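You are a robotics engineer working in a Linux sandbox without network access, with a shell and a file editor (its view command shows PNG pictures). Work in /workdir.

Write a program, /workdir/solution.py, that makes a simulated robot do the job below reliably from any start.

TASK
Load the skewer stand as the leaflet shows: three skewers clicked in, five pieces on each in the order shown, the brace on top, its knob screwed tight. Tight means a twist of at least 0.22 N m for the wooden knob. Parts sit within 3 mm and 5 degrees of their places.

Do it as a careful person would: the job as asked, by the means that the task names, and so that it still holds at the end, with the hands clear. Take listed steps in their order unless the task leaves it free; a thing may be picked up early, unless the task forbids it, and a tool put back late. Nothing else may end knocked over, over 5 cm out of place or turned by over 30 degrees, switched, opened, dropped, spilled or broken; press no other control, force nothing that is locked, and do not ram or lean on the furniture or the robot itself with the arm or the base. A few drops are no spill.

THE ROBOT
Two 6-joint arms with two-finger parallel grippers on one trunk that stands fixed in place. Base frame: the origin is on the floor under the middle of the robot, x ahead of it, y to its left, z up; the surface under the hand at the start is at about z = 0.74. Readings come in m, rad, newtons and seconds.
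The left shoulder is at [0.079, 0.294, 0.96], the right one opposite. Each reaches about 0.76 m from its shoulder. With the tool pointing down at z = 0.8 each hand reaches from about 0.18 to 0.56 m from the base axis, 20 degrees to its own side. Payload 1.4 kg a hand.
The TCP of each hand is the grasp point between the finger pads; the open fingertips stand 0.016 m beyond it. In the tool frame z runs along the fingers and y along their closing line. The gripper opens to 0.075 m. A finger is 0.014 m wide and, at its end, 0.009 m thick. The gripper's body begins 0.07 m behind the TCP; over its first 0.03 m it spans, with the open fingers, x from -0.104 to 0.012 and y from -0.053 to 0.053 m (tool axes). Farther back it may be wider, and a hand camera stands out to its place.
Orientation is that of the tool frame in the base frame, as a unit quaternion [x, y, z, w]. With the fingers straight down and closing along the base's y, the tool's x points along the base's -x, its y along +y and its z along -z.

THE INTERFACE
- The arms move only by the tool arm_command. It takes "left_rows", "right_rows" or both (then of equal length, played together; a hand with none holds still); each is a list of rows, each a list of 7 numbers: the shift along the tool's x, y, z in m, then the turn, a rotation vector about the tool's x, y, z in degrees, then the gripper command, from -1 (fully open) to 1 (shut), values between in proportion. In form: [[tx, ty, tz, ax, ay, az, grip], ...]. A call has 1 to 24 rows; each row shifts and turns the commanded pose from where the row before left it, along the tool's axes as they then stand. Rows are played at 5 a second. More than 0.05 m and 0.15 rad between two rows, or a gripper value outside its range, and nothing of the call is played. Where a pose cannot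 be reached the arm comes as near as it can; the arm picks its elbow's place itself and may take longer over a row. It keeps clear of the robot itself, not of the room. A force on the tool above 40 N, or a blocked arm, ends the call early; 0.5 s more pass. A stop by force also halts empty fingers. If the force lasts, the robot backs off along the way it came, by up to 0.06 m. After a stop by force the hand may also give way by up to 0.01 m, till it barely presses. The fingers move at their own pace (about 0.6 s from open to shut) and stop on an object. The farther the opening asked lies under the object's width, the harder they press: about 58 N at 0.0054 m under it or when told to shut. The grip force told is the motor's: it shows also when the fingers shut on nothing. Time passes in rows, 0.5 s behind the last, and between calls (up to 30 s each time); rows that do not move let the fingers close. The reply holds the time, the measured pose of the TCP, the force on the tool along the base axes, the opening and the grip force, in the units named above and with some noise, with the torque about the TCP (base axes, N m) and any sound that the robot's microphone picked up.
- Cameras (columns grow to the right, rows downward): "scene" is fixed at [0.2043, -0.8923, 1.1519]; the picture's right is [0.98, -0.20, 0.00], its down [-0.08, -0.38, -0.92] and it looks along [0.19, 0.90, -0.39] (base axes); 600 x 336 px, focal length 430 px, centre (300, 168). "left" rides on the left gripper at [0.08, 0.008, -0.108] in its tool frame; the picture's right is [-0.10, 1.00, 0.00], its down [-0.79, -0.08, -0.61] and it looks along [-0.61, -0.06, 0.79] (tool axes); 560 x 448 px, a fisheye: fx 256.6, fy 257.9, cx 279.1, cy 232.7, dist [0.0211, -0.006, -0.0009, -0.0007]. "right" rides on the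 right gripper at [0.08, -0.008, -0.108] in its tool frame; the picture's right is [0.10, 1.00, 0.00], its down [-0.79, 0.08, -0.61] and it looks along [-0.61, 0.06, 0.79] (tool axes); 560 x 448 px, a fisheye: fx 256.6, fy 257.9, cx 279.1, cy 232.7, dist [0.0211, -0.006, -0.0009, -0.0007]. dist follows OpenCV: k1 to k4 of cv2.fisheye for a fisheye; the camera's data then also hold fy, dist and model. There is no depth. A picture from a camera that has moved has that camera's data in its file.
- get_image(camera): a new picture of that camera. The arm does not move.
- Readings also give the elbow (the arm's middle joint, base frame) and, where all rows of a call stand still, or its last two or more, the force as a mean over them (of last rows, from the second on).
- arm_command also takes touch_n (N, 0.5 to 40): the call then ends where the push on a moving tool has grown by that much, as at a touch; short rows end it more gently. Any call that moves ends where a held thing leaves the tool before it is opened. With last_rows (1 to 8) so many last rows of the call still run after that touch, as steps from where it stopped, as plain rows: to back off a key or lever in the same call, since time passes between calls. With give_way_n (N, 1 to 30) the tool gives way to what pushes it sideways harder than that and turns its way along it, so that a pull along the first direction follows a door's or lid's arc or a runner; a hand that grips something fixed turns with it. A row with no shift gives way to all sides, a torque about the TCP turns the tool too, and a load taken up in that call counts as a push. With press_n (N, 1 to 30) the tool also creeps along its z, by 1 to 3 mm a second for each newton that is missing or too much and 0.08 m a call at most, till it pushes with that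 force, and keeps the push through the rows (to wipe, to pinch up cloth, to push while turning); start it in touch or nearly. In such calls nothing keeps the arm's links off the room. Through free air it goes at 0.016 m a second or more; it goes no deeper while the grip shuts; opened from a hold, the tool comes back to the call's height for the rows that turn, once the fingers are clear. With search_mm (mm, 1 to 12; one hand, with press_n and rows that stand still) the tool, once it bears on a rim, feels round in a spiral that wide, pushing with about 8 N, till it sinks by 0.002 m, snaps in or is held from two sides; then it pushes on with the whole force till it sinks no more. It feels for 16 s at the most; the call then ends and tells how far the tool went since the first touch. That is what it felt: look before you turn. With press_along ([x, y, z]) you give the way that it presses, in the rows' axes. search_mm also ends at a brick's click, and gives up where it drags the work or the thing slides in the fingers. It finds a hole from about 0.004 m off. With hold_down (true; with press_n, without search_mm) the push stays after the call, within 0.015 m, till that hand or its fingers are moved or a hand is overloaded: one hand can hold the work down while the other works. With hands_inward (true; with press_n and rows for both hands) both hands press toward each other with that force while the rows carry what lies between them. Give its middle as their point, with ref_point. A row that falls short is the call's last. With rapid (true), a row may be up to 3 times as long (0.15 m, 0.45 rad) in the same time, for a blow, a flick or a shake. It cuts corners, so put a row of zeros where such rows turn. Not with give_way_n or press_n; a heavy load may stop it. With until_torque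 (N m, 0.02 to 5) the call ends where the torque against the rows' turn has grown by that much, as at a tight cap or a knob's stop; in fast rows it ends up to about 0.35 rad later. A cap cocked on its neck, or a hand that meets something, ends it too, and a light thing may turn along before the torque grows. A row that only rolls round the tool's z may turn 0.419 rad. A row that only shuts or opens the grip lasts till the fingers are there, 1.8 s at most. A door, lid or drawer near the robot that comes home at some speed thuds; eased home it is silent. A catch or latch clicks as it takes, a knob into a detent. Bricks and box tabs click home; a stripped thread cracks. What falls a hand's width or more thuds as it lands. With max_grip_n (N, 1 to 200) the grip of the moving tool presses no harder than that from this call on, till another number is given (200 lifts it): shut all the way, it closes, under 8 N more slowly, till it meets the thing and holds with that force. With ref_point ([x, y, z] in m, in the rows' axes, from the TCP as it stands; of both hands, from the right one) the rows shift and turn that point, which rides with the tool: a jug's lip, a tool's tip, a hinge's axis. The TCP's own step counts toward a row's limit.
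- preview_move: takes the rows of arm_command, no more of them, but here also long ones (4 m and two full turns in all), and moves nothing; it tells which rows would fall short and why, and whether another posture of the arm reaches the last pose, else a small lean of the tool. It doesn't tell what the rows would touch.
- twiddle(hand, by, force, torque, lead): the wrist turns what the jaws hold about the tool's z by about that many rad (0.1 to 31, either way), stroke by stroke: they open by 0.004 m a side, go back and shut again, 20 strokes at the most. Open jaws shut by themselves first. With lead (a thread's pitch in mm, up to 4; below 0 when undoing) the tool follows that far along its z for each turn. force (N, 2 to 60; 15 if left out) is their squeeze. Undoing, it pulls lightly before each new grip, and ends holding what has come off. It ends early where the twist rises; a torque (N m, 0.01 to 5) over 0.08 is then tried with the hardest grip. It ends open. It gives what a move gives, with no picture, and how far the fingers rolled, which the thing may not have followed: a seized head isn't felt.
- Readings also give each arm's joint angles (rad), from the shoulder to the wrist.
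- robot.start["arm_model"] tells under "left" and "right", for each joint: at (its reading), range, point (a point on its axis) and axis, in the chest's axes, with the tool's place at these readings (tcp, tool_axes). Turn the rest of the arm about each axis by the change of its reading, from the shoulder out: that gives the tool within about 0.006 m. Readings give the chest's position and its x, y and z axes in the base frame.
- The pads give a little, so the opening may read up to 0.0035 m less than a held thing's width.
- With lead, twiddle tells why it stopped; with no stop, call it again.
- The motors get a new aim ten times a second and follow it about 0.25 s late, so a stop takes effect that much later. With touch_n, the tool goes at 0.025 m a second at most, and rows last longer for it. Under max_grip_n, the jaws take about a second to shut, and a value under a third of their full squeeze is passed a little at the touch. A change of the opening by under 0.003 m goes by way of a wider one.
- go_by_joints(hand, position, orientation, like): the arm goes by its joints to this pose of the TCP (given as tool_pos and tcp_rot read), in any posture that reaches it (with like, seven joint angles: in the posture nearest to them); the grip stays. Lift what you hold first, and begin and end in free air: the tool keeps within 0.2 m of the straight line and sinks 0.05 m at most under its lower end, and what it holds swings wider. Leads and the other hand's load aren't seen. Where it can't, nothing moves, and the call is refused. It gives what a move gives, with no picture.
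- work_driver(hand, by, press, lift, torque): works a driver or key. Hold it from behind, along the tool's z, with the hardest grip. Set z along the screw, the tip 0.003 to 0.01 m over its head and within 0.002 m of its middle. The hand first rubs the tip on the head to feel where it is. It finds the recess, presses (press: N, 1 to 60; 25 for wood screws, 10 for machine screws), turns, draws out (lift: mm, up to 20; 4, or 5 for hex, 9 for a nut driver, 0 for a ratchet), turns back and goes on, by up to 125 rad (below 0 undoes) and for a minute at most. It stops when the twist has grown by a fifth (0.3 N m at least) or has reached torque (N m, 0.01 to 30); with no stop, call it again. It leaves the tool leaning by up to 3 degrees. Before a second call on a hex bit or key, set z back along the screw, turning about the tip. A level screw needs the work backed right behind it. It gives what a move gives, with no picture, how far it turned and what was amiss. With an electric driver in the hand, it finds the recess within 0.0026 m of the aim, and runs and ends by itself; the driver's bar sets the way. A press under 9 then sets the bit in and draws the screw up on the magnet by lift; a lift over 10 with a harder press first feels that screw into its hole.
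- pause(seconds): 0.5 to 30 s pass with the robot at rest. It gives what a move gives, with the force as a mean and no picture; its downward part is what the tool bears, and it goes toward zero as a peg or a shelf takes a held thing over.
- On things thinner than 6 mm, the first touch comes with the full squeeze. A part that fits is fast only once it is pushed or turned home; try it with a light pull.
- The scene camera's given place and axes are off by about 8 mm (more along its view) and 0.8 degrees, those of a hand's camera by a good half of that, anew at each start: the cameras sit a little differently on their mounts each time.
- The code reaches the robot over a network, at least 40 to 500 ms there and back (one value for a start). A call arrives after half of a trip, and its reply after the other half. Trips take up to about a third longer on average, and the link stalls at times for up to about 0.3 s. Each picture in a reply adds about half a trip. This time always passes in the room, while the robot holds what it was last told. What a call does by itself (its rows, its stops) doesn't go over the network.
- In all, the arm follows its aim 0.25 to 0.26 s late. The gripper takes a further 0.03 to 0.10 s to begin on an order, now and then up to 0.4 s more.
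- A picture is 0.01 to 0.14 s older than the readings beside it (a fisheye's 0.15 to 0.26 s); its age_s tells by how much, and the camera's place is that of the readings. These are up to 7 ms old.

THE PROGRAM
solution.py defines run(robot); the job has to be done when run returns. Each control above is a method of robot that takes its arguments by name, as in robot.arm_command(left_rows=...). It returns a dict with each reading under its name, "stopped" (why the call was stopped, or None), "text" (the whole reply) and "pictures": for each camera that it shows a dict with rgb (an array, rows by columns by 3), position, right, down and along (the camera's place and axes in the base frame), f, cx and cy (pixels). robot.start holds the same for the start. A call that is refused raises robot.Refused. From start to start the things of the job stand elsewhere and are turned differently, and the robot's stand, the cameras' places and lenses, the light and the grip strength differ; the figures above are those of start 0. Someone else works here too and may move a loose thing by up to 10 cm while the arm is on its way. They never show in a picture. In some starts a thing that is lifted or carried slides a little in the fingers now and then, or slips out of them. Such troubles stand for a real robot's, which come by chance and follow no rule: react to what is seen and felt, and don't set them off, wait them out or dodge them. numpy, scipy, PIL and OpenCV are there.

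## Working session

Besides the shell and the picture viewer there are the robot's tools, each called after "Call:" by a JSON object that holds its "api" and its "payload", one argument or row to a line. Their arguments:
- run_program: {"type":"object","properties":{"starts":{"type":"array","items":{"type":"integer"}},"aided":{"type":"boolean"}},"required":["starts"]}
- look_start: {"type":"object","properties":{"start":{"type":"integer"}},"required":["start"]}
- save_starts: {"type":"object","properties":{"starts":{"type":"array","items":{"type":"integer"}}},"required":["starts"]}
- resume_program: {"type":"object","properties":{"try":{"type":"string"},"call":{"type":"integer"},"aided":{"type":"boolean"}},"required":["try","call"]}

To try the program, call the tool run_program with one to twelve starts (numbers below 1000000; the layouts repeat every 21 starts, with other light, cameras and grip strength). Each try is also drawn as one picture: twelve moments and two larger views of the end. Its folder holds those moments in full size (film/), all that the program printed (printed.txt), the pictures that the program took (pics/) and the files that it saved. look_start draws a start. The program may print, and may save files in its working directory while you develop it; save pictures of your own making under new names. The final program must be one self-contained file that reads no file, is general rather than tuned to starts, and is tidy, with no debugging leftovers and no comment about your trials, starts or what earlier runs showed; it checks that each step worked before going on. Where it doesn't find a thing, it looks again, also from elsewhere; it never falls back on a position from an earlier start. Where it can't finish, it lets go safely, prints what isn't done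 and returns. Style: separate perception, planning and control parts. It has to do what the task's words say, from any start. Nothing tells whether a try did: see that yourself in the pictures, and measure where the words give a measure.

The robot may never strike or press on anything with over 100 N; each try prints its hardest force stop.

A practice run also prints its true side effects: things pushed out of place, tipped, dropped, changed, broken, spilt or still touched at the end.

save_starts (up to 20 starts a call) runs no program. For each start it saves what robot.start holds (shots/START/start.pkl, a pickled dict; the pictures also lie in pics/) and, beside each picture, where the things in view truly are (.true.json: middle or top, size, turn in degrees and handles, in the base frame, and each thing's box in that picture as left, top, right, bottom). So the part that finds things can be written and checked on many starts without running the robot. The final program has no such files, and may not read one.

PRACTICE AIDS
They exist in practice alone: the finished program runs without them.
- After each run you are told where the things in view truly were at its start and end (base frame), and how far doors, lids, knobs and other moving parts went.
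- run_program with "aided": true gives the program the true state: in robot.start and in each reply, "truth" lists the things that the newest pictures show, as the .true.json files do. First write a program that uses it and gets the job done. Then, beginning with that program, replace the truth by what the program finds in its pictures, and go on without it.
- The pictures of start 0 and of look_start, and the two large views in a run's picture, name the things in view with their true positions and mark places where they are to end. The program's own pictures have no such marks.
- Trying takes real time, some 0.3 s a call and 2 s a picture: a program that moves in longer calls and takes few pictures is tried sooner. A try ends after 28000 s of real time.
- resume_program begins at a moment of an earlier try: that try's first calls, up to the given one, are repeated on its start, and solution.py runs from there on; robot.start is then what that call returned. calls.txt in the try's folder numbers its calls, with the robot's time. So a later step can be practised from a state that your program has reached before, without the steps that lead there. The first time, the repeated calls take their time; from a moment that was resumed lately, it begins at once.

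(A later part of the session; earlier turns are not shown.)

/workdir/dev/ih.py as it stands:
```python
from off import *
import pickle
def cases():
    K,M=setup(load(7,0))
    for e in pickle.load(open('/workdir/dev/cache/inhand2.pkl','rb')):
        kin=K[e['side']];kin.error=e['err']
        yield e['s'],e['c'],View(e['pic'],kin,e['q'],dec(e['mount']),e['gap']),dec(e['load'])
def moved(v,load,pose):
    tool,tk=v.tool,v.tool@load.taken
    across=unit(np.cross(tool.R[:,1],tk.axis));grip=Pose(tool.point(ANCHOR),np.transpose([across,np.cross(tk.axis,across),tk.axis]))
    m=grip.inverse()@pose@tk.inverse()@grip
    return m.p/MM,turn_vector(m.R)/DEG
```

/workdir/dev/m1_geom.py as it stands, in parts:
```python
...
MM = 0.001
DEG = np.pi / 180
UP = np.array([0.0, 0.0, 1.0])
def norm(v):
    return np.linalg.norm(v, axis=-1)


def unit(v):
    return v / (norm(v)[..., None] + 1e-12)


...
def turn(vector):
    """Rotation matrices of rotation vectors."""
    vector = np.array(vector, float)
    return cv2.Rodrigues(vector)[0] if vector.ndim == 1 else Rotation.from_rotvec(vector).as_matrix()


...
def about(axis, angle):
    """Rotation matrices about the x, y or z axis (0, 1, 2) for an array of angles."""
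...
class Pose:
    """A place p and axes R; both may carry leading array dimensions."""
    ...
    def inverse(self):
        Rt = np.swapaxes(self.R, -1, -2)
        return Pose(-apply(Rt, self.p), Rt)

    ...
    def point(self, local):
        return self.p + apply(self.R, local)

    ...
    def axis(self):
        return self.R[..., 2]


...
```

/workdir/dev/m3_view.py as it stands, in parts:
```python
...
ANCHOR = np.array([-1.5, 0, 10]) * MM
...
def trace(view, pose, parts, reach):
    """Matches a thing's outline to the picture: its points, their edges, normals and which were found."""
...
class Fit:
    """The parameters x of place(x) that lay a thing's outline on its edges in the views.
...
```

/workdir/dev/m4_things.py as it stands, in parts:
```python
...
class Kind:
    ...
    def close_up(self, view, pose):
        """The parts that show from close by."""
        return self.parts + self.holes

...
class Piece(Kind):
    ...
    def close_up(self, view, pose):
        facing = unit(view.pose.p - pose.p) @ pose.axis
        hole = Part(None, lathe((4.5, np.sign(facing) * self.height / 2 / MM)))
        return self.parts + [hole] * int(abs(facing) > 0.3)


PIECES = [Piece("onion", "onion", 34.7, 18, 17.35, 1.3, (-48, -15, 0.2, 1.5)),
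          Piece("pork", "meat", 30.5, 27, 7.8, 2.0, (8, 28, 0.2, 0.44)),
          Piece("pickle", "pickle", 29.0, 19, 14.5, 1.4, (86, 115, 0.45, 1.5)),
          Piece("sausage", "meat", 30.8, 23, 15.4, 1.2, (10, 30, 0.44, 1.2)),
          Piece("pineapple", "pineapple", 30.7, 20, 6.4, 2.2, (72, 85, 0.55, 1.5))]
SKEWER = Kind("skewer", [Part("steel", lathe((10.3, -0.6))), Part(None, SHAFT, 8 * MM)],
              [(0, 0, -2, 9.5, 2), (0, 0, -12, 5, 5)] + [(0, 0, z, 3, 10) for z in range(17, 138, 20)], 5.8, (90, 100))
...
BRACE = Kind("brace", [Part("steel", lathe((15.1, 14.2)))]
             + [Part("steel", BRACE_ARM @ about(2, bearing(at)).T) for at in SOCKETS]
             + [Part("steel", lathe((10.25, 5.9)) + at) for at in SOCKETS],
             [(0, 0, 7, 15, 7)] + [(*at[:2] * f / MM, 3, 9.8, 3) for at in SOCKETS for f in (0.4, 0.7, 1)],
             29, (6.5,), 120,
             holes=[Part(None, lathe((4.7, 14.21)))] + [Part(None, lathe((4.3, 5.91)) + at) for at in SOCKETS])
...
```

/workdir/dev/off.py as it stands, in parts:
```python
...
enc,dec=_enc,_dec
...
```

```bash
cd /workdir/dev; cat m5_plan.py
```

```text
# ======================================================================================
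# Planning
# ======================================================================================

HOVER = 50 * MM
LIFT = 30 * MM
OVERHEAD = 22 * MM
LEAD_IN = 5 * MM
LEAST = 1.5 * MM

# The angles between the fingers and a thing's axis in the holds; the crosswise ones only serve to move a lying piece.
TILTS = np.array([-40, -30, -20, -10, 0, 10, 18, 25, 32, 38, 44, 50, 57, 64]) * DEG
CROSSWISE = np.array([-77, -64, -52, 77, 90]) * DEG

# The tilts (degrees) at which things may be let go on the table so that they come to rest at the first of them.
UPRIGHT = {**{kind: (0, 12, 24) for kind in PIECES}, BRACE: (0,), KNOB: (0, 8, 15)}
LYING = {**{kind: (90,) for kind in PIECES}, KNOB: (70, 85, 100), SKEWER: (87, 65, 45)}


def hand_spheres(gap):
    """Spheres (x, y, z, radius) in the tool frame that enclose the fingers, the gripper and its camera."""
    rows = [(11.5, 4.5, -2.5, 2.5, 2), (5, 4.5, -15, 2.5, 3), (-2, 5, -27, 2, 4), (-16, 7, -40, 0, 4),
            (-31, 9, -58, -2, 5), (-47, 12, -72, -5, 5), (-60, 13, -88, -5, 5)]
    fingers = [(x, side * (gap / 2 / MM + r), z, r)
               for z, r, *span in rows for x in np.linspace(*span) for side in (-1, 1)]
    body = [(x, y, -82, 12) for x in np.linspace(-92, 0, 6) for y in np.linspace(-41, 41, 6)]
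    back = [(x, y, -105, 20) for x in (-80, -44, -8) for y in (-30, 0, 30)] + [(-44, 0, -140, 40)]
    camera = [(87, 0, -117, 26), (55, 0, -118, 18), (25, 0, -115, 18)]
    return np.array(fingers + body + back + camera) * MM


def carried_spheres(kind, held):
    return np.c_[held.points(kind.pucks[:, :3]), np.hypot(*kind.pucks[:, 3:].T)]


def upright_pucks(kind, pose):
    """Upright cylinders (x, y, z, radius, half height) that enclose a thing at pose."""
    radius, half = kind.pucks[:, 3:].T
    rise, lean = abs(pose.axis[2]), norm(pose.axis[:2])
    return np.c_[pose.points(kind.pucks[:, :3]), np.hypot(radius, half * lean), half * rise + radius * lean]


class Obstacles:
    """What the arm has to keep clear of: the table and the boards, what stands on them, and the room beyond the table's ends."""

    def __init__(self, scene, without=()):
        stand = np.array([(0, 0, 91, 5, 91), (0, 0, 152, 10, 3)] + [(*at[:2] / MM, 13, 10.5, 13) for at in SOCKETS]) * MM
        pucks = [np.c_[scene.stand.points(stand[:, :3]), stand[:, 3:]]]
        pucks += [upright_pucks(thing.kind, thing.pose) for thing in scene.loose if thing not in without]
        pucks += [upright_pucks(thing.kind, scene.stand @ thing.pose) for thing in scene.fitted]
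        self.pucks, self.tray, self.tried = np.vstack(pucks), scene.stand.p, scene.tried
        self.boards = [(pose, np.r_[np.array(BOARD_SIZES[name]) * MM / 2 + 4 * MM, BOARD]) for name, pose in scene.boards.items()]
        slope = about(1, -55 * DEG)
        self.boxes = [(Pose([0, 0, 0.4]), (0.165, 0.42, 0.4)), (Pose([0, 0, 1.0]), (0.11, 0.2, 0.4)),
                      (scene.leaflet @ Pose(slope @ [0.15, 0, -0.05], slope), (0.15, 0.215, 0.05)),
                      (scene.boards["wood"] @ HOLDER, np.r_[HOLDER_SIZE, 22] * MM / 2)]
        self.boxes += [(scene.table @ Pose([0, end * (TABLE_SIZE[1] * MM / 2 + 0.33), 0]), (1, 0.3, 1)) for end in (-1, 1)]
        if not scene.brace_on_peg():
            self.boxes.append((scene.boards["wood"] @ PEG, (0.012, 0.012, 0.02)))

    @staticmethod
    def _from_boxes(boxes, points):
        outside = np.array([abs((points - pose.p) @ pose.R) - half for pose, half in boxes])
        return (norm(np.maximum(outside, 0)) + np.minimum(outside.max(-1), 0)).min(0)

    def gaps(self, centres, radii):
        """For each set of spheres, its least distance from the floor and from everything else."""
        x, y, z = np.moveaxis(centres, -1, 0).astype(np.float32)
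        radius, height = np.hypot(x - self.tray[0], y - self.tray[1]), z - TABLE
        floor = np.minimum(height - TRAY * (radius < 0.104), self._from_boxes(self.boards, centres))
        rim = np.hypot(radius - 0.104, np.maximum(height - 0.0145, 0)) - 0.004
        rest = np.minimum(rim, self._from_boxes(self.boxes, centres))
        low, high = centres.reshape(-1, 3).min(0) - 0.09, centres.reshape(-1, 3).max(0) + 0.09
        extent = self.pucks[:, [3, 3, 4]]
        near = np.all((self.pucks[:, :3] + extent > low) & (self.pucks[:, :3] - extent < high), 1)
        for px, py, pz, radius, half in self.pucks[near].astype(np.float32):
            out, over = np.sqrt((x - px) ** 2 + (y - py) ** 2) - radius, abs(z - pz) - half
            rest = np.minimum(rest, np.where((out > 0) & (over > 0), np.sqrt(out ** 2 + over ** 2), np.maximum(out, over)))
        return (floor - radii).min(-1), (rest - radii).min(-1)

    def arm_gaps(self, kin, q, spheres):
        centres = np.concatenate([kin.true_pose(q).points(spheres[:, :3]), kin.forearm(q)], -2)
        return self.gaps(centres, np.r_[spheres[:, 3], [0.042] * 4])


def via_postures(kin, ends):
    """Postures that a route may pass through: the ends, lifted and drawn in, and a scatter between them."""
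    tools = kin.true_pose(ends)
    inward = unit((kin.base - tools.p) * [1, 1, 0])
    shifts = np.array([rise * UP + back * inward for rise in (0.02, 0.05, 0.1, 0.16, 0.23) for back in (0, 0.05, 0.12)])
    lifted, room = kin.readings_for(tools[None].shifted(shifts))
    chance = np.random.default_rng(0)
    blend = np.clip(chance.uniform(-0.3, 1.3, (250, 1)), 0, 1)
    scatter = chance.normal([0, -0.2, -0.1, 0, 0, 0], [0.2, 0.25, 0.3, 0.3, 0.1, 0.1], (250, 6))
    scatter += ends[0] + blend * (ends[1] - ends[0])
    usable = (kin.inverse(kin.forward(scatter))[1] > 0.1) & (kin.forward(scatter).axis[:, 2] < -0.2)
    return np.vstack([ends, lifted[room > 0.05], scatter[usable]])


def route(kin, start, goal, obstacles, spheres, margin):
    """Postures by which the arm gets from start to goal, or None.

    Away from the ends it keeps the margin, and twice that over the floor, where something unseen may lie.
    """
    ends = np.array([start, goal])
    tight, places = np.array(obstacles.arm_gaps(kin, ends, spheres)) - 2 * MM, kin.true_pose(ends).p
    margins, from_body = np.array([[2 * margin], [margin]]), min(*kin.body_gap(ends), 8 * MM) - 2 * MM

    def free(q):
        away = norm(kin.true_pose(q).p[:, None] - places)
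        least = np.minimum((tight[:, None] + 9 * margin * away).min(-1), margins)
        return np.all(obstacles.arm_gaps(kin, q, spheres) > least, 0) & (kin.body_gap(q) > from_body)

    nodes = via_postures(kin, ends)
    nodes = nodes[free(nodes) | (np.arange(len(nodes)) < 2)]
    points = kin.true_pose(nodes).p
    lengths = 0.05 + norm(points[:, None] - points) + 0.1 * abs(nodes[:, None] - nodes).max(-1)
    checked = set()
    for _ in range(250):
        before = dijkstra(lengths, indices=1, return_predecessors=True)[1]
        way = [0]
        while way[-1] > 1 or len(way) == 1:
            way.append(before[way[-1]])
        if way[-1] < 0:
            break
        for a, b in zip(way, way[1:]):
            if (a, b) not in checked and not free(np.linspace(nodes[a], nodes[b], int(lengths[a, b] / 0.015))).all():
                lengths[a, b] = lengths[b, a] = np.inf
                break
            checked.add((a, b))
        else:
            return nodes[way[1:]]
    return None


def strain(kin, obstacles, stops, spheres, least=LEAST):
    """What it costs to pass through tool poses (the last array dimension); infinite where it can't be done."""
    q, room = kin.readings_for(stops)
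    room = room.min(-1)
    cost = np.full(room.shape, np.inf)
    within = (room > 0.04 + 10 * least) & (stops.axis[..., 0, 2] < -0.2)
    if within.any():
        floor, rest = (gap.min(-1) for gap in obstacles.arm_gaps(kin, q[within], spheres))
        cost[within] = np.where(np.minimum(floor, rest) > least, 0, np.inf) + (
            ramp(room[within], 0.4, 0.05) ** 2 + 1.5 * kin.stretch(q[within]).max(-1) ** 2
            + 0.3 * ramp(floor, 0.008, 0) + 3 * ramp(rest, 0.012, 0) ** 2
            + 0.05 * np.sum((q[within][:, 0, 4:] - Kinematics.SQUARE[4:]) ** 2, -1))
    return cost


def holds(kind, lying=False):
    """Tool poses in a thing's own frame that grip it, and a cost for each."""
    sectors = np.arange(0, 120, 15) * DEG if kind is BRACE else [0.0]
    tilts = np.r_[TILTS, CROSSWISE] if lying and kind in PIECES else TILTS
    tilt, tip, azimuth = (a.ravel() for a in np.meshgrid(tilts, kind.tips, sectors))
    R = leaning(azimuth, tilt)
    height = tip + 6 * MM * np.cos(tilt) + 7 * MM * abs(np.sin(tilt))
    hold = Pose(height[:, None] * UP - R @ ANCHOR, R)
    cost = (tilt / (50 * DEG)) ** 2 + 2 * ramp(abs(tilt), 50 * DEG, 64 * DEG) + 20 * (tip - kind.tips.min())
    if kind is KNOB:
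        from_below = Pose(-3 * MM * UP, about(0, np.pi)) @ hold
        return Pose(np.vstack([hold.p, from_below.p]), np.vstack([hold.R, from_below.R])), np.tile(cost, 2)
    return hold, np.where(np.isin(tilt, CROSSWISE), 0.5 + np.cos(tilt), cost)


def squared(kind, held, gap):
    """A thing's pose in the tool frame once the jaws have centred it and, as far as their gap tells, laid it square."""
    gripped = held.inverse().point(ANCHOR) * UP
    R = turn_onto(held.axis, held.axis * [1, 0, 1]) @ held.R
    if kind in PIECES and kind.symmetry:
        turns = np.arange(-45, 46, 3) * DEG
        spans = np.ptp((R @ about(2, turns))[:, 1] @ kind.body.T, axis=1)
        R = R @ about(2, turns[(abs(spans - MM - gap) + 0.003 * abs(turns)).argmin()])
    return Pose(held.point(gripped) * [1, 0, 1] - R @ gripped, R)


def backed_off(tool, distance):
    return tool.shifted(-distance * tool.axis)


def grasping(kin, obstacles, kind, grasps, least=LEAST):
    """What it costs to come in along the fingers, to grip and to lift; more for a grasp that has failed again and again."""
    stops = backed_off(grasps[..., None], np.array([0, 0.4, 1, 0])[:, None] * HOVER)
    tries = sum((norm(grasps.p - tried.p) < 0.02) & (np.sum(grasps.R * tried.R, (-1, -2)) > 2.85) for tried in obstacles.tried)
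    return 1.5 * np.maximum(tries - 1, 0) + strain(kin, obstacles, stops.shifted(np.outer([0, 0, 0, LIFT], UP)),
                                                   hand_spheres(kind.opening), least)


def picking(kin, obstacles, thing, hold):
    """For each hold, the best tool pose that takes the thing so, and its cost."""
    grasps = (thing.pose @ thing.kind.sides)[None] @ hold[:, None]
    costs = grasping(kin, obstacles, thing.kind, grasps) + thing.kind.skews
    return grasps[np.arange(len(costs)), costs.argmin(1)], costs.min(1)


# Where a thing is to go. ways holds its poses, by alternative and by stop on the way down, and costs what
# it costs to let go there. On the stand, seat is its last pose in the stand's frame and mouth the height
# at which its foot meets its mate; on the table both are None.
Goal = collections.namedtuple("Goal", "ways costs seat mouth")


def placing(kin, obstacles, kind, hold, goal, least=LEAST):
    """For each hold, the thing's first and last pose on its best way to the goal, and the cost."""
    stops = goal.ways[None] @ hold[:, None, None]
    costs = strain(kin, obstacles, stops[..., None], hand_spheres(kind.opening), least)
    costs = np.maximum.accumulate(costs, -1) + goal.costs
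    way, stop = np.unravel_index(costs.reshape(len(costs), -1).argmin(1), costs.shape[1:])
    return goal.ways[way, 0], goal.ways[way, stop], costs.min((1, 2))


def stand_goal(scene, kind, at, mouth, rises, turns=0.0):
    """The goal with its seat at a point of the stand; the thing may be let go at the given rises above it."""
    entry = mouth - at[2] - kind.foot[2]
    stops = Pose(np.outer([entry + OVERHEAD, entry - LEAD_IN, *rises], UP), about(2, np.asarray(turns)))
    ways = (scene.stand @ Pose(at) @ spins(kind.symmetry * (kind is BRACE)))[:, None] @ stops[None]
    return Goal(ways, np.r_[np.inf, np.inf, 15 * np.array(rises)], Pose(at), mouth)


def open_goals(scene, kind):
    """The places on the stand at which a thing of the kind is still wanted."""
    goals, tip = [], COLLAR_TOP + SKEWER_LENGTH
    for at in scene.seats(kind):
        if kind in PIECES:
            threaded = tip - at[2] - kind.height / 2 - 8 * MM
            goals.append(stand_goal(scene, kind, at, tip, np.linspace(threaded, max(threaded - 0.06, 4 * MM), 5)))
        elif kind is KNOB:
            goal = stand_goal(scene, kind, at, STUD_TOP, [7.5 * MM] * 3, np.array([0, 0, -30, -60, -90]) * DEG)
            goals.append(goal._replace(costs=np.r_[[np.inf] * 4, 0]))
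        else:
            goals.append(stand_goal(scene, kind, at, STUD_TOP if kind is BRACE else SOCKET_TOP, [0]))
    return goals


def lowest(kind, R):
    """The height of a thing's lowest point over its origin, in the attitudes R."""
    return (R[..., 2, :] @ np.vstack([kind.body, kind.foot]).T).min(-1)


def table_goals(scene, kind, without=(), lying=False):
    """Free places where a thing can be set down, the roomiest first."""
    tilts = np.array((LYING if lying else UPRIGHT)[kind]) * DEG
    attitudes = (spins(0).R[:, None] @ about(1, np.union1d(tilts, -tilts))).reshape(-1, 3, 3)
    costs = 3 * abs(angle_between(attitudes[..., 2], UP) - tilts[0])[:, None] + [np.inf, 0]
    middle = (kind.body[:, 2].max() + kind.body[:, 2].min()) / 2 * UP
    origins = -(attitudes @ middle) * [1, 1, 0] - np.outer(lowest(kind, attitudes), UP)
    obstacles, reach, spots = Obstacles(scene, without), norm(kind.body - middle).max(), []
    for x, y in itertools.product(np.arange(0.22 + reach, 0.58, 0.035), np.arange(-0.53 + reach, 0.4, 0.035)):
        at = np.array([x, y, TABLE])
        at[2], distance = scene.levels(at)[-1], norm((at - scene.stand.p)[:2])
        room = obstacles.gaps(np.array([[at + 0.015 * UP]]), reach)[1][0]
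        level = abs(scene.over_edge(at)) > min(reach, 0.03) + 0.005 and scene.off_table(at) < -reach - 0.045
        if level and room > 0.012 and distance > 0.11:
            spots.append((min(room, 0.06) - 0.2 * distance, at))
    places = []
    for _, at in sorted(spots, key=lambda spot: -spot[0]):
        places += [at] * all(norm(at - other) > 0.06 for other in places)
    return [Goal(Pose(at + origins, attitudes)[:, None].shifted(np.outer([LIFT, 0], UP)), costs, None, None)
            for at in places[:20]]


def rested(kind, pose):
    """How a thing comes to rest that is let go on the table at pose."""
    tilt = LYING[kind][0] * DEG if kind in LYING and angle_between(pose.axis, UP) > 35 * DEG else 0.0
    R = turn_onto(pose.axis, np.cos(tilt) * UP + np.sin(tilt) * unit(pose.axis * [1, 1, 0])) @ pose.R
    return Pose(pose.p + (lowest(kind, pose.R) - lowest(kind, R)) * UP, R)


# One hand takes thing with the tool at grasp, that is by hold, and lets go of it at the pose end of goal.
Transfer = collections.namedtuple("Transfer", "cost side thing grasp hold goal end")


def transfers(kins, scene, things, goals, without=()):
    """For each pair of a thing and the index of a goal, the cheapest transfer, where there is any."""
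    kind, found = things[0].kind, {}
    hold, awkward = holds(kind, lying=goals[0].seat is None and abs(things[0].pose.axis[2]) < 0.5)
    for side, kin in kins.items():
        picks = [picking(kin, Obstacles(scene, [thing, *without]), thing, hold) for thing in things]
        usable = np.flatnonzero(np.any([np.isfinite(cost) for _, cost in picks], 0))
        for index, goal in enumerate(goals if len(usable) else ()):
            gone = things if len(things) == 1 else []
            _, ends, place = placing(kin, Obstacles(scene, [*gone, *without]), kind, hold[usable], goal)
            for thing, (grasps, pick) in zip(things, picks):
                total = (awkward + pick)[usable] + place
                best = total.argmin()
                if total[best] < found.get((thing, index), [np.inf])[0]:
                    found[thing, index] = Transfer(total[best], side, thing, grasps[usable[best]], hold[usable[best]],
                                                   goal, ends[best])
    return found


def cheapest(options):
    return min(filter(None, options), key=lambda option: option.cost, default=None)


def direct_transfer(kins, scene, things, goals):
    """The first step of the cheapest way to bring things to goals, each with one hand and one grip, or None."""
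    found = transfers(kins, scene, things, goals)
    slots = [*range(len(goals)), *[None] * (len(things) - len(goals))]
    plans = [[found[pair] for pair in zip(things, order) if pair in found] for order in set(itertools.permutations(slots))]
    return cheapest(min(plans, key=lambda plan: sum(step.cost - 20 for step in plan)))


def detour(kins, scene, thing, goals):
    """The cheapest transfer to a place on the table from which the thing can go on to one of the goals, or None.

    A knob has to stand upright before it goes on. One on its head is turned over in two goes, by way of its side.
    """
    kind, best = thing.kind, None
    upturned, lying = kind is KNOB and thing.pose.axis[2] < -0.5, kind in LYING and abs(thing.pose.axis[2]) < 0.5
    upright = [] if kind is SKEWER else table_goals(scene, kind, [thing])
    places = upright * (not upturned) + (table_goals(scene, kind, [thing], lying=True) if upturned or lying else [])
    firsts = transfers(kins, scene, [thing], places).values() if places else []
    for first in sorted(firsts, key=lambda first: first.cost):
        if best and best.cost < first.cost + 1:
            break
        put = Thing(kind, rested(kind, first.end))
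        unready = kind is KNOB and put.pose.axis[2] < 0.9
        onward = cheapest(transfers(kins, scene, [put], upright[:5] if unready else goals, [thing]).values())
        if onward:
            best = cheapest([best, first._replace(cost=first.cost + onward.cost + 2 * (unready and not upturned))])
    return best


def clearing(kins, scene, thing):
    """A transfer that takes away the nearest piece or the knob that hinders the taking of a thing, or None."""
    near = sorted((other for other in scene.loose if other is not thing and other.kind.skin),
                  key=lambda other: norm(other.pose.p - thing.pose.p))[:4]

    def ways(gone):
        return sum(np.isfinite(picking(kin, Obstacles(scene, [thing, *gone]), thing, holds(thing.kind)[0])[1]).sum()
                   for kin in kins.values())

    for other in sorted(near, key=lambda other: -ways([other])):
        if ways(near) > ways([]):
            away = cheapest(transfers(kins, scene, [other], table_goals(scene, other.kind)[:8]).values())
            if away:
                return away
    return None


def next_transfer(kins, scene, kind):
    """What to move next so that a thing of the kind gets to the stand, or None."""
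    things, goals = scene.of_kind(kind), open_goals(scene, kind)
    best = direct_transfer(kins, scene, things, goals) if things else None
    if best:
        failures = sum(norm(tried.p - best.grasp.p) < 0.025 for tried in scene.tried)
        best = best._replace(cost=best.cost + max(failures - 1, 0) + 10 * (kind is KNOB and best.thing.pose.axis[2] < 0.9))
    if best is None or best.cost > 4.5:
        detours = [detour(kins, scene, thing, goals) for thing in ([best.thing] if best else things)]
        best = cheapest([best and best._replace(cost=best.cost - 1), *detours])
    return best or cheapest(clearing(kins, scene, thing) for thing in things)


def straying(kins, at):
    """How far a place for the stand lies outside the zone in which both hands work well on it."""
    return max(0.275 - at[0], at[0] - 0.5, *(norm((at - kin.base)[:2]) - 0.585 for kin in kins.values()))


def tray_passes(scene, end):
    """Whether the stand's tray has a free way to the pose end, and bare table there."""
    rim = scene.stand.toward(end, np.linspace(0, 1, 9)).points(0.1 * heading(np.arange(48) * np.pi / 24) + 0.012 * UP)
    floor, rest = Obstacles(scene.with_stand_at(end.shifted([-9, 0, 0]))).gaps(rim, 0.008)
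    return scene.off_table(end.p) < -0.12 and floor[-1] > 3 * MM and rest.min() > min(rest[0] - MM, 6 * MM)


def stand_transfer(kins, scene, end):
    """The cheapest transfer that carries the stand by its stud to the pose end, or None."""
    hold, awkward = holds(STUD)
    usable = np.split(np.arange(len(awkward)), 2)[not scene.lacking(BRACE)]
    hold, options = STUD.twins[None] @ hold[usable][:, None], []
    stops = scene.stand.toward(end, [0, 0.5, 1])
    for side, kin in kins.items():
        cost = awkward[usable, None] + sum(grasping(kin, Obstacles(scene.with_stand_at(stops[i])), STUD, stops[i] @ hold)
                                           for i in range(3))
        best = np.unravel_index(cost.argmin(), cost.shape)
        if np.isfinite(cost[best]):
            options.append(Transfer(cost[best], side, Thing(STUD, scene.stand), scene.stand @ hold[best], hold[best], None, end))
    return cheapest(options)


def homing(kins, free, scene):
    """A transfer by one of the free arms that brings the stand back within good reach, if it has been moved from there."""
    def cost(shift):
        return 4 * max(straying(kins, scene.stand.p + shift) + 0.03, 0) + norm(shift)

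    if straying(kins, scene.stand.p) < 0 or not scene.lacking(KNOB):
        return None
    shifts = sorted(np.mgrid[-8:9, -8:9, 0:1].reshape(3, -1).T * 0.015, key=cost)
    ends = (scene.stand.shifted(shift) for shift in shifts if cost(shift) < cost(np.zeros(3)) - 0.05)
    ends = itertools.islice((end for end in ends if tray_passes(scene, end)), 8)
    return next(filter(None, (stand_transfer(free, scene, end) for end in ends)), None)


def best_stroke(kins, scene, knob):
    """The hand, its first pose and the angle of the longest clockwise stroke round the knob, or None."""
    azimuths, best = np.arange(270, -271, -10) * DEG, (0.0, None)
    obstacles, spheres = Obstacles(scene), hand_spheres(KNOB.opening)
    for (side, kin), tilt in itertools.product(kins.items(), np.arange(0, 31, 5) * DEG):
        R = leaning(azimuths, tilt)
        tools = Pose(knob - 7 * MM * UP - R @ ANCHOR, R)
        usable = np.isfinite(strain(kin, obstacles, tools[:, None].shifted(np.outer([0, -0.008, 0.02], UP)), spheres))
        edges = np.flatnonzero(np.diff(np.r_[0, usable, 0])).reshape(-1, 2)
        for first, after in edges:
            spare = max(0, after - first - 20) // 2
            angle = azimuths[first + spare] - azimuths[after - 1 - spare]
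            if angle - 2 * tilt > best[0]:
                best = (angle - 2 * tilt, (side, tools[first + spare], angle))
    return best[1]
```

```bash
cd /workdir/dev; cat m1_geom.py m2_kin.py; cat off.py rec.py; cat t82.py
```

```text
"""Loads the skewer stand: three skewers, five pieces on each, the brace and its knob.

Parts of this file: geometry, arm kinematics, perception, planning, control, and the job itself.
Lengths are in metres, angles in radians unless a name says otherwise.
"""
import collections
import contextlib
import copy
import itertools

import cv2
import numpy as np
from scipy.optimize import least_squares
from scipy.sparse.csgraph import dijkstra
from scipy.spatial.transform import Rotation

# ======================================================================================
# Geometry
# ======================================================================================

MM = 0.001
DEG = np.pi / 180
UP = np.array([0.0, 0.0, 1.0])


def norm(v):
    return np.linalg.norm(v, axis=-1)


def unit(v):
    return v / (norm(v)[..., None] + 1e-12)


def ramp(x, lo, hi):
    """0 at lo, 1 at hi, flat beyond."""
    return np.clip((x - lo) / (hi - lo), 0, 1)


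def wrap(angle, period=2 * np.pi):
    return (angle + period / 2) % period - period / 2


def heading(angle):
    return np.stack([np.cos(angle), np.sin(angle), np.zeros_like(angle, float)], -1)


def bearing(v):
    return np.arctan2(v[..., 1], v[..., 0])


def angle_between(a, b):
    return np.arccos(np.clip(np.sum(unit(a) * unit(b), -1), -1, 1))


def turn(vector):
    """Rotation matrices of rotation vectors."""
    vector = np.array(vector, float)
    return cv2.Rodrigues(vector)[0] if vector.ndim == 1 else Rotation.from_rotvec(vector).as_matrix()


def turn_vector(R):
    return Rotation.from_matrix(R).as_rotvec()


def turn_onto(a, b):
    """The smallest rotation that takes direction a to direction b."""
    return turn(unit(np.cross(a, b)) * angle_between(a, b))


def about(axis, angle):
    """Rotation matrices about the x, y or z axis (0, 1, 2) for an array of angles."""
    i, j = (axis + 1) % 3, (axis + 2) % 3
    R = np.zeros(np.shape(angle) + (3, 3))
    R[..., axis, axis] = 1
    R[..., i, i] = R[..., j, j] = np.cos(angle)
    R[..., j, i] = np.sin(angle)
    R[..., i, j] = -R[..., j, i]
    return R


def apply(R, v):
    return (R @ np.asarray(v, float)[..., None])[..., 0]


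def nearest_rotation(M):
    U, _, V = np.linalg.svd(np.asarray(M, float))
    return U @ V


def leaning(azimuth, tilt):
    """Tool axes with a level closing line, the fingers pointing down and by tilt toward azimuth."""
    return about(2, azimuth) @ about(1, -np.asarray(tilt)) @ np.diag([-1.0, 1.0, -1.0])


class Pose:
    """A place p and axes R; both may carry leading array dimensions."""

    def __init__(self, p, R=None):
        self.p = np.array(p, float)
        self.R = np.eye(3) if R is None else np.array(R, float)
        if self.p.shape[:-1] != self.R.shape[:-2]:
            self.p, self.R = self.p + 0 * self.R[..., 0], self.R + 0 * self.p[..., None]

    def __matmul__(self, other):
        return Pose(self.p + apply(self.R, other.p), self.R @ other.R)

    def __getitem__(self, index):
        index = np.index_exp[index]
        return Pose(self.p[index + np.index_exp[:]], self.R[index + np.index_exp[:, :]])

    def inverse(self):
        Rt = np.swapaxes(self.R, -1, -2)
        return Pose(-apply(Rt, self.p), Rt)

    def points(self, local):
        return np.asarray(local) @ np.swapaxes(self.R, -1, -2) + self.p[..., None, :]

    def point(self, local):
        return self.p + apply(self.R, local)

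    def shifted(self, shift):
        return Pose(self.p + shift, self.R)

    def nudged(self, x):
        """Shifted by x[:3] and turned in place by the rotation vector x[3:6]."""
        return Pose(self.p + x[..., :3], turn(x[..., 3:6]) @ self.R)

    def toward(self, other, fractions):
        """Poses on the straight way to other."""
        f = np.asarray(fractions)[:, None]
        return self.nudged(f * np.r_[other.p - self.p, turn_vector(other.R @ self.R.T)])

    @property
    def axis(self):
        return self.R[..., 2]


def stack(poses):
    return Pose([pose.p for pose in poses], [pose.R for pose in poses])


# ======================================================================================
# Arm kinematics
# ======================================================================================

class Kinematics:
    """Closed-form kinematics of one arm, with a model of how its true pose differs from its readings."""

    JOINT_AXES = (2, 1, 1, 1, 0, 2)
    SQUARE = np.array([0, 0, np.pi / 2, np.pi / 2, np.pi / 2, 0])
    ERROR_SPREAD = np.r_[np.array([1.5, 1.5, 1.5, 2.5, 2.5, 4.0, 0.3, 0.3, 0.8]) * DEG, [10 * MM] * 3]

    def __init__(self, model, chest):
        self.joints = [i for i, axis in enumerate(model["axis"]) if any(axis)]
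        at, limits, points, axes = (np.array(model[k], float)[self.joints]
                                    for k in ("at", "range", "point", "axis"))
        self.low, self.high = limits.T
        self.start = Pose(model["tcp"] + chest, nearest_rotation(np.transpose(model["tool_axes"])))
        carried, hinge, self.sign = Pose(np.zeros(3)), [], np.ones(6)
        for i in range(6):
            hinge.append(carried.point(points[i] + chest))
            self.sign[i] = np.sign(apply(carried.R, axes[i])[self.JOINT_AXES[i]])
            R = turn(unit(axes[i]) * (self.SQUARE[i] - at[i]))
            carried = carried @ Pose((np.eye(3) - R) @ (points[i] + chest), R)
        tool = carried @ self.start
        wrist = np.array([hinge[5][0], hinge[5][1], hinge[4][2]])
        self.base = hinge[0]
        self.links = np.diff([*hinge[:4], wrist], axis=0) * [1, 0, 1]
        self.flange = Pose(tool.p - wrist, tool.R)
        self.error = np.zeros(len(self.ERROR_SPREAD))

    def _plane(self, q):
        """Joint turns, and shoulder, elbow, forearm's end and wrist in the arm's upright plane."""
        t = (q - self.SQUARE) * self.sign
        pitch = np.concatenate([0 * t[..., :1], np.cumsum(t[..., 1:4], -1)], -1)
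        return t, pitch[..., 3], np.cumsum(apply(about(1, pitch), self.links), -2)

    @staticmethod
    def stretch(q):
        """From 0 for a well bent elbow to 1 for one so straight that the arm no longer follows its commands closely."""
        return ramp(q[..., 2], 0.95, 0.55)

    def forward(self, q):
        t, pitch, corners = self._plane(q)
        swing = about(2, t[..., 0])
        R = swing @ about(1, pitch) @ about(0, t[..., 4]) @ about(2, t[..., 5])
        return Pose(self.base + apply(swing, corners[..., 3, :]), R) @ self.flange

    def forearm(self, q):
        """Points along the forearm and the wrist."""
        t, _, corners = self._plane(q)
        blend = np.array([[0, 0.5, 0.5, 0], [0, 0.25, 0.75, 0], [0, 0, 1, 0], [0, 0, 0, 1]])
        return Pose(self.base + self.error[9:], about(2, t[..., 0])).points(blend @ corners)

    def inverse(self, tool):
        """Joint angles for tool poses, and how far inside its limits each posture is (below 0: out of reach)."""
        wrist = tool @ self.flange.inverse()
        swing = bearing(wrist.p - self.base)
        M = about(2, -swing) @ wrist.R
        pitch = np.arctan2(M[..., 0, 2], M[..., 2, 2])
        side = -np.arcsin(np.clip(M[..., 1, 2], -1, 1))
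        roll = np.arctan2(M[..., 1, 0], M[..., 1, 1])
        d = apply(about(2, -swing), wrist.p - self.base) - self.links[0] - apply(about(1, pitch), self.links[3])
        upper, fore, span = norm(self.links[1]), norm(self.links[2]), norm(d)
        bend = np.arccos(np.clip((span ** 2 - upper ** 2 - fore ** 2) / (2 * upper * fore), -1, 1))
        rest = np.arctan2(self.links[1:3, 0], self.links[1:3, 2])
        shoulder = (np.arctan2(d[..., 0], d[..., 2]) - rest[0]
                    - np.arctan2(fore * np.sin(bend), upper + fore * np.cos(bend)))
        elbow = bend - rest[1] + rest[0]
        t = np.stack([swing, shoulder, elbow, pitch - shoulder - elbow, side, roll], -1)
        q = self.SQUARE + wrap(t) * self.sign
        room = np.minimum(q - self.low, self.high - q).min(-1)
        return q, np.minimum(room, 8 * (upper + fore - span))

    def body_gap(self, q):
        """How far the gripper and its camera are from where the robot halts them for the sake of its own body."""
        centres = self.forward(q).points([[-0.041, 0, -0.049], [0.072, 0, -0.122]])
        outside = centres[..., ::2] - [0.165, 0.86]
        from_stand = norm(np.maximum(outside, 0)) + np.minimum(outside.max(-1), 0) - [0.07, 0.021]
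        return np.minimum(from_stand.min(-1), norm((centres[..., 1, :] - self.base)[..., :2]) - 0.079)

    def play(self, q, error=None):
        """True joint angles minus readings: fixed offsets, and sag under the arm's own weight."""
        error = self.error if error is None else error
        _, pitch, corners = self._plane(q)
        out = corners[..., 0]
        hand = out[..., 3] - 0.08 * np.sin(pitch)
        centres = np.stack([(out[..., 0] + out[..., 1]) / 2, (out[..., 1] + out[..., 2]) / 2, hand], -1)
        weights = np.triu([[14.0, 10.0, 15.0]] * 3)
        torque = ((centres[..., None, :] - out[..., :3, None]) * weights).sum(-1) - [7.0, 5.5, 0.8]
        sag = np.zeros(np.shape(q))
        sag[..., 1:4] = torque * error[6:9] * self.sign[1:4]
        return error[:6] + sag

    def true_pose(self, q, error=None):
        error = self.error if error is None else error
        return self.forward(q + self.play(q, error)).shifted(error[9:])

    def readings_for(self, tool):
        """The readings at which the tool truly has the given poses, and the room left to the limits."""
        q, room = self.inverse(tool.shifted(-self.error[9:]))
        q = q - self.play(q - self.play(q))
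        return q, np.min([room + 0.05 * (room > 0), self.inverse(self.forward(q))[1], 0.035 + 14 * self.body_gap(q)], 0)


# offline job from a log: job=offline(log, call)
from lib import *
exec(compile(open('/workdir/dev/rec.py').read(),'rec.py','exec'))
class Fake:
    def __init__(s,log): s.start=log[0][2]; s.tag=''
def offline(log,call):
    job=Job(Fake(log));readings=job.hands['left'].readings
    for n,k,r in log[1:call+1]:
        if 'clock' in r: readings.update(r)
    restore(job,log[call+1][1]['snap']);return job
def viewat(log,call):
    """job state just before picture call `call`, and its view"""
    job=offline(log,call-1);n,k,r=log[call];h=job.hands[k['camera']]
    return job,h,View(r['pictures'][k['camera']],h.kin,h.q,h.mount,h.gap)
def tagged(log,word): return [i for i,(n,k,r) in enumerate(log) if n=='get_image' and k.get('tag','').startswith(word)]
np.set_printoptions(suppress=True,precision=3,linewidth=200)
enc,dec=_enc,_dec
def cached(s):
    import pickle
    d,e=pickle.load(open('/workdir/dev/cache/scene_%d.pkl'%s,'rb'));S=Scene.__new__(Scene);S.__dict__={'tried':[],**_dec(d)};S.__dict__.setdefault('table',on_table([S.stand.p[0]+0.12,-0.035]))
    K,M=setup(load(7,0))
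    for k in K: K[k].error=e[k]
    return K,S
def survey_views(log):
    first=min(i for i,(n,k,r) in enumerate(log) if k.get('snap') and k['snap']['scene'])
    job=offline(log,first);V=[]
    for c in [i for i,(n,k,r) in enumerate(log) if n=='get_image' and i<first][-12:]:
        n,k,r=log[c];h=job.hands[k['camera']]
        V.append(View(r['pictures'][k['camera']],h.kin,k['snap']['hands'][k['camera']]['q'],h.mount,0.075))
    return job,V
FULL=[(33,46),(33,211),(33,213),(33,218),(31,46),(31,57),(31,62),(20,44),(20,56),(20,53),(18,0),(18,7)]

# ---- development only ----
import pickle, time, glob as _glob, os as _os
KINDS_ = {k.name: k for k in PIECES + [SKEWER, BRACE, KNOB, STUD]}
def _enc(o):
    if isinstance(o, Pose): return ('@pose', o.p.copy(), o.R.copy())
    if isinstance(o, Kind): return ('@kind', o.name)
    if isinstance(o, Thing): return ('@thing', {k: _enc(v) for k, v in o.__dict__.items()})
    if isinstance(o, list): return [_enc(v) for v in o]
    if isinstance(o, dict): return {k: _enc(v) for k, v in o.items()}
    if isinstance(o, np.ndarray): return o.copy()
    return o
def _dec(o):
    if isinstance(o, tuple) and o and isinstance(o[0], str):
        if o[0] == '@pose': return Pose(o[1], o[2])
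        if o[0] == '@kind': return KINDS_[o[1]]
        if o[0] == '@thing':
            t = Thing.__new__(Load if 'taken' in o[1] else Thing); t.__dict__ = _dec(o[1]); return t
    if isinstance(o, list): return [_dec(v) for v in o]
    if isinstance(o, dict): return {k: _dec(v) for k, v in o.items()}
    return o
def snapshot(job):
    return dict(scene=job.scene and _enc(job.scene.__dict__),
                hands={s: _enc({**{k: v for k, v in h.__dict__.items() if k not in ('robot', 'readings', 'kin')}, 'error': h.kin.error, 'q': h.q, 'gap': h.gap}) for s, h in job.hands.items()})
def restore(job, snap):
    job.scene = Scene.__new__(Scene); job.scene.__dict__ = {'tried': [], **_dec(snap['scene'])}; job.scene.__dict__.setdefault('table', on_table([job.scene.boards['wood'].p[0] + 0.125, -0.035]))
    for s, h in job.hands.items():
        d = _dec(snap['hands'][s]); h.kin.error = d.pop('error'); d.pop('q'); d.pop('gap'); h.__dict__.update(d)
class Rec:
    def __init__(s, robot):
        s._r=robot; s.start=robot.start; s.Refused=robot.Refused; s.log=[('start',{},robot.start)]; s.tag=''; s.n=0; s.job=None
    def __getattr__(s,n):
        f=getattr(s._r,n)
        def g(**k):
            s.n+=1
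            snap=s.job and snapshot(s.job)
            r=f(**k); s.log.append((n,dict(k,tag=s.tag,snap=snap),r)); return r
        return g
    def save(s):
        s.log.append(('end',dict(snap=s.job and snapshot(s.job)),{}))
        for i in range(0,len(s.log),70): pickle.dump(s.log[i:i+70],open('log_%02d.pkl'%(i//70),'wb'))
def resumed(robot, folder, call):
    """A job in the state it had after the given call of an earlier try."""
    log=[e for f in sorted(_glob.glob('/workdir/runs/%s/log*.pkl'%folder)) for e in pickle.load(open(f,'rb'))]
    now=robot.start; robot.start=log[0][2]; job=Job(robot); readings=job.hands['left'].readings
    for n,k,r in log[1:call+1]:
        if 'clock' in r: readings.update(r)
    restore(job,log[call+1][1]['snap']); robot.log=log[:call+1]; robot.n=call; robot.job=job
    return job
_follow=Arm.follow
def _logged(self,goals,*p,**o):
    a=(self.q,self.aim-self.q,self.doubt.copy());r=_follow(self,goals,*p,**o)
    self.robot.log[-1][1]['follow']=(self.side,*a,goals,self.q,self.aim-self.q);return r
Arm.follow=_logged
np.set_printoptions(suppress=True,precision=2,linewidth=200)
_run=run
_init=Job.__init__
def _job_init(self,robot):
    _init(self,robot); robot.job=self
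Job.__init__=_job_init
def main(robot): _run(robot)
def run(robot):
    robot=Rec(robot)
    try: main(robot)
    finally: robot.save()
# cache in-hand views
from off import *
import sys,pickle
out=[]
for run,s in [(37,229),(37,228),(37,227),(37,222),(37,226),(37,223)]:
    L=load(run,s);last=None
    for c in sorted(tagged(L,'over')+tagged(L,'set down')):
        job,h,v=viewat(L,c);n,k,r=L[c];p=r['pictures'][k['camera']]
        out.append(dict(s=s,c=c,pic={a:p[a] for a in ('rgb','f','fy','cx','cy','dist')},side=h.side,q=h.q,err=h.kin.error,mount=enc(h.mount),gap=h.gap,load=enc(h.load)))
pickle.dump(out,open('cache/inhand2.pkl','wb'));print(len(out))
```

```bash
cd /workdir/dev; cp -r /workdir/dev /workdir/dev_bak_037 2>/dev/null; rm -rf /workdir/dev_bak_037/cache; cat > t85.py <<'EOF'
from ih import *
import pickle
def colour_at(v,kind,pose):
    parts=kind.close_up(v,pose);parts=parts[:1]+[p for p in parts[1:] if p.material]
    found=trace(v,pose,parts,2)[3]
    return found.sum()/max(len(found),12)
out=[]
for s,c,v,load in cases():
    kind=load.kind
    if kind in (SKEWER,BRACE): continue
    tool,pose=v.tool,v.tool@load.taken
    across=unit(np.cross(tool.R[:,1],pose.axis));grip=Pose(tool.point(ANCHOR),np.transpose([across,np.cross(pose.axis,across),pose.axis]))
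    C=[]
    for rough in (0,1):
      for pivot,drop in [(0,0),(0,8),(0,16),(-12,0),(12,0),(-26,0),(26,0)]:
        if not rough and (pivot or drop): continue
        start=grip@Pose(-drop*MM*UP,about(1,pivot*DEG))@grip.inverse()@pose
        spread=np.array((3,1.5,5,3,8,10) if pivot or drop else (1.8,1.5,3,3,4,6))*np.repeat([MM,DEG],3)
        parts=kind.close_up(v,start)
        place=lambda x:grip@Pose(x[:3],turn(x[3:]))@grip.inverse()@start
        sight=np.r_[unit(start.p-v.pose.p)@grip.R,0,0,0];ac=np.eye(6)-np.outer(sight,sight)
        x0=0.0;ra=1
        if rough:
            r=Fit([v],parts[:1]+[p for p in parts[1:] if p.material],lambda x:place(ac@x),np.r_[[5*MM]*3,[0.1*DEG]*2 if kind in PIECES else spread[3:5],spread[5]],(10,4));x0=ac@r.x;ra=r.agreement
        f=Fit([v],[p._replace(material=None) for p in parts],place,spread,(3,2,2) if rough else (4,3,2,2),x0)
        d,t=moved(v,load,f.pose)
        C.append((rough,pivot,drop,f.agreement,ra,colour_at(v,kind,f.pose),d,t,enc(v.tool.inverse()@f.pose)))
    out.append((s,c,kind.name,np.arcsin(load.taken.axis[0])/DEG,C))
pickle.dump(out,open('cache/ihc.pkl','wb'))
EOF
time python3 t85.py; cat > t86.py <<'EOF'
import pickle,numpy as np
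np.set_printoptions(suppress=True,precision=1,linewidth=200)
O=pickle.load(open('cache/ihc.pkl','rb'))
import collections
by=collections.defaultdict(list)
for s,c,k,h,C in O:
    best=max(C,key=lambda x:x[3]+0.3*x[5]-0.012*np.linalg.norm(x[6])-0.004*np.linalg.norm(x[7][:2]))
    by[k].append((best[3],best[5]))
    if best[3]<0.6 or np.linalg.norm(best[6])>5 or abs(best[7][1])>7:
        print(s,c,k,'hold %.0f'%h,'best',best[:3],'e%.2f c%.2f'%(best[3],best[5]),best[6],best[7].round(0),'| plain e%.2f c%.2f'%(C[0][3],C[0][5]),C[0][6],'| rough e%.2f c%.2f'%(C[1][3],C[1][5]),C[1][6])
for k,v in by.items(): print(k,len(v),np.percentile(v,[5,25,50],axis=0).T*100)
EOF
python3 t86.py
```

```text
229 173 pork hold -32 best (1, 0, 8) e0.65 c1.00 [-5.4 -0.1 -0.4] [ 0. -1.  1.] | plain e0.64 c1.00 [-4.3  0.3 -0.8] | rough e0.59 c1.00 [-4.7 -0.5 -0.7]
229 217 pork hold -63 best (1, 12, 0) e0.94 c0.87 [ 5.  -0.7  2. ] [ 3. -3.  7.] | plain e0.75 c0.88 [1.  0.5 1.2] | rough e0.82 c0.88 [ 1.4 -0.4  1.3]
229 382 pineapple hold -15 best (1, 0, 8) e0.81 c1.00 [-5.   0.2  2.1] [ 0. -1. -2.] | plain e0.81 c1.00 [-4.9  0.2  2. ] | rough e0.80 c1.00 [-4.9  0.2  2. ]
229 385 pineapple hold -15 best (0, 0, 0) e0.79 c1.00 [-5.   0.1  2.2] [ 0. -1. -3.] | plain e0.79 c1.00 [-5.   0.1  2.2] | rough e0.78 c1.00 [-4.9  0.2  2.1]
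228 360 sausage hold -23 best (1, 0, 0) e0.89 c0.80 [-5.9  0.1  4.3] [ 2. -0.  0.] | plain e0.88 c0.80 [-5.8  0.1  4.3] | rough e0.89 c0.80 [-5.9  0.1  4.3]
228 363 sausage hold -23 best (1, -12, 0) e0.84 c0.77 [-5.7 -0.   4.2] [ 2. -0.  6.] | plain e0.82 c0.77 [-5.3  0.1  3.9] | rough e0.83 c0.79 [-5.4  0.1  3.9]
228 405 pineapple hold -7 best (1, 12, 0) e0.90 c1.00 [-5.8  0.   5.2] [-1.  0. -2.] | plain e0.86 c1.00 [-5.3  0.   4.6] | rough e0.86 c1.00 [-5.3  0.   4.6]
228 407 pineapple hold -7 best (1, 12, 0) e0.92 c0.86 [-5.7  0.1  5.1] [-0.  0. -1.] | plain e0.90 c0.86 [-5.5  0.1  4.9] | rough e0.90 c0.86 [-5.5  0.1  4.9]
228 428 pineapple hold -32 best (1, 0, 8) e0.86 c0.89 [-5.1  0.2  2.2] [-0. -2.  0.] | plain e0.85 c0.89 [-4.8  0.3  2.1] | rough e0.86 c0.89 [-4.9  0.3  2.1]
228 430 pineapple hold -32 best (0, 0, 0) e0.82 c0.89 [-4.9  0.3  2. ] [-0. -1.  0.] | plain e0.82 c0.89 [-4.9  0.3  2. ] | rough e0.79 c0.89 [-4.8  0.3  1.9]
227 111 onion hold -25 best (1, 0, 8) e0.75 c1.00 [-8.5  0.6  3. ] [ 0. -0.  1.] | plain e0.73 c1.00 [-7.9  0.5  2.6] | rough e0.72 c1.00 [-7.9  0.5  2.6]
227 113 onion hold -25 best (1, -12, 0) e0.79 c1.00 [-7.6  0.4  2.3] [ 1. -0.  1.] | plain e0.79 c1.00 [-7.4  0.5  2.1] | rough e0.79 c1.00 [-7.5  0.5  2.2]
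227 218 pork hold -15 best (1, 0, 8) e0.73 c1.00 [-5.1 -0.1  3.8] [ 0.  1. -2.] | plain e0.71 c1.00 [-5.  -0.1  3.8] | rough e0.71 c1.00 [-5.2 -0.   4. ]
227 221 pork hold -15 best (1, 0, 8) e0.76 c1.00 [-5.1  0.1  3.9] [ 1.  1. -3.] | plain e0.72 c1.00 [-5.   0.3  3.8] | rough e0.71 c1.00 [-5.1  0.4  3.9]
227 243 pork hold -35 best (1, 12, 0) e0.83 c0.98 [-0.8  0.2 -0. ] [-0.  9.  3.] | plain e0.70 c0.98 [ 1.2  0.  -1.3] | rough e0.68 c0.98 [ 0.6  0.1 -0.9]
227 245 pork hold -35 best (1, 12, 0) e0.82 c0.96 [ 0.1  0.4 -0.5] [-1.  9.  2.] | plain e0.67 c0.96 [ 1.   0.  -1.2] | rough e0.67 c0.96 [ 1.   0.  -1.2]
227 366 sausage hold -42 best (1, 12, 0) e0.86 c1.00 [1.4 1.5 5.5] [-1.  8.  8.] | plain e0.34 c0.52 [-2.   0.1  1.7] | rough e0.49 c0.88 [-2.4 -1.4  5. ]
227 368 sausage hold -42 best (1, 12, 0) e0.89 c0.92 [2.2 0.6 5.6] [0. 7. 1.] | plain e0.38 c0.49 [ 0.2 -0.1  1.6] | rough e0.52 c0.80 [-2.9 -2.3  5.6]
222 123 onion hold 11 best (1, 12, 0) e0.74 c1.00 [-1.4 -0.5  2.9] [ 0. 13. -2.] | plain e0.59 c0.55 [-0.4 -0.1  1. ] | rough e0.69 c1.00 [-2.4 -0.8  2.8]
222 125 onion hold 11 best (1, 12, 0) e0.77 c1.00 [-2.9 -0.5  6.8] [  2.   8. -10.] | plain e0.75 c1.00 [-2.7 -0.3  6.2] | rough e0.74 c1.00 [-3.9 -0.2  7.4]
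222 128 onion hold 11 best (1, 12, 0) e0.77 c0.95 [ 3.6  1.2 -8.3] [-6.  7. 10.] | plain e0.68 c0.93 [ 1.  -0.1 -6.8] | rough e0.69 c1.00 [ 0.4  0.3 -5.6]
222 374 sausage hold 28 best (0, 0, 0) e0.80 c1.00 [-0.3  0.1  6.9] [-2.  2.  1.] | plain e0.80 c1.00 [-0.3  0.1  6.9] | rough e0.79 c1.00 [-0.3  0.2  6.8]
222 394 sausage hold -17 best (1, 12, 0) e0.80 c0.85 [-4.1 -0.2  2.8] [0. 1. 6.] | plain e0.78 c0.81 [-3.6 -0.2  2.4] | rough e0.78 c0.83 [-3.8 -0.2  2.5]
226 135 onion hold 22 best (1, 12, 0) e0.84 c1.00 [-2.9  0.1  4.8] [-0.  8. -5.] | plain e0.63 c0.48 [ 1.8  0.1 -6.2] | rough e0.70 c1.00 [-3.5 -0.5  4.9]
226 137 onion hold 22 best (1, 12, 0) e0.78 c1.00 [-3.1 -0.1  5.7] [ 0.  6. -2.] | plain e0.66 c0.47 [ 1.5 -0.1 -5.9] | rough e0.59 c0.87 [-1.4 -0.9 -0.1]
226 139 onion hold 22 best (1, -12, 0) e0.76 c1.00 [-3.8 -0.2  6.6] [ 1.  1. -7.] | plain e0.61 c0.48 [ 1.7 -0.3 -6.7] | rough e0.67 c1.00 [-3.4 -0.6  5. ]
223 119 onion hold -11 best (0, 0, 0) e0.86 c1.00 [-3.1  0.8  4.8] [-1. -3.  2.] | plain e0.86 c1.00 [-3.1  0.8  4.8] | rough e0.84 c1.00 [-3.2  0.8  4.9]
223 121 onion hold -11 best (0, 0, 0) e0.85 c1.00 [-3.3  0.7  5. ] [-0. -3.  0.] | plain e0.85 c1.00 [-3.3  0.7  5. ] | rough e0.84 c1.00 [-3.3  0.8  5.1]
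223 184 pork hold 24 best (1, 0, 0) e0.82 c1.00 [-0.8 -0.   7.9] [-0.  2. -4.] | plain e0.80 c1.00 [-0.8 -0.   8.1] | rough e0.82 c1.00 [-0.8 -0.   7.9]
223 186 pork hold 24 best (1, 0, 0) e0.79 c0.97 [-0.8 -0.1  7.9] [-0.  3. -5.] | plain e0.77 c0.95 [-0.8 -0.2  7.8] | rough e0.79 c0.97 [-0.8 -0.1  7.9]
223 206 pork hold -36 best (1, 12, 0) e0.78 c1.00 [-3.1  0.4  1.6] [ 1.  9. -1.] | plain e0.63 c1.00 [ 2.2  0.5 -1.8] | rough e0.64 c1.00 [ 2.2  0.4 -1.8]
onion 41 [[75.2 79.5 83.7]
 [59.5 86.5 94.6]]
pork 39 [[67.4 75.6 80.8]
 [79.9 90.  98. ]]
pickle 34 [[74.  80.2 85.3]
 [60.4 74.8 92.4]]
sausage 34 [[75.8 80.  84.8]
 [51.7 85.  93.2]]
pineapple 31 [[ 76.3  81.2  86.2]
 [ 65.3  85.2 100. ]]
knob 12 [[67.4 71.2 77.4]
 [27.4 34.7 61.4]]
real	0m23.424s
user	0m23.372s
sys	0m0.212s
```

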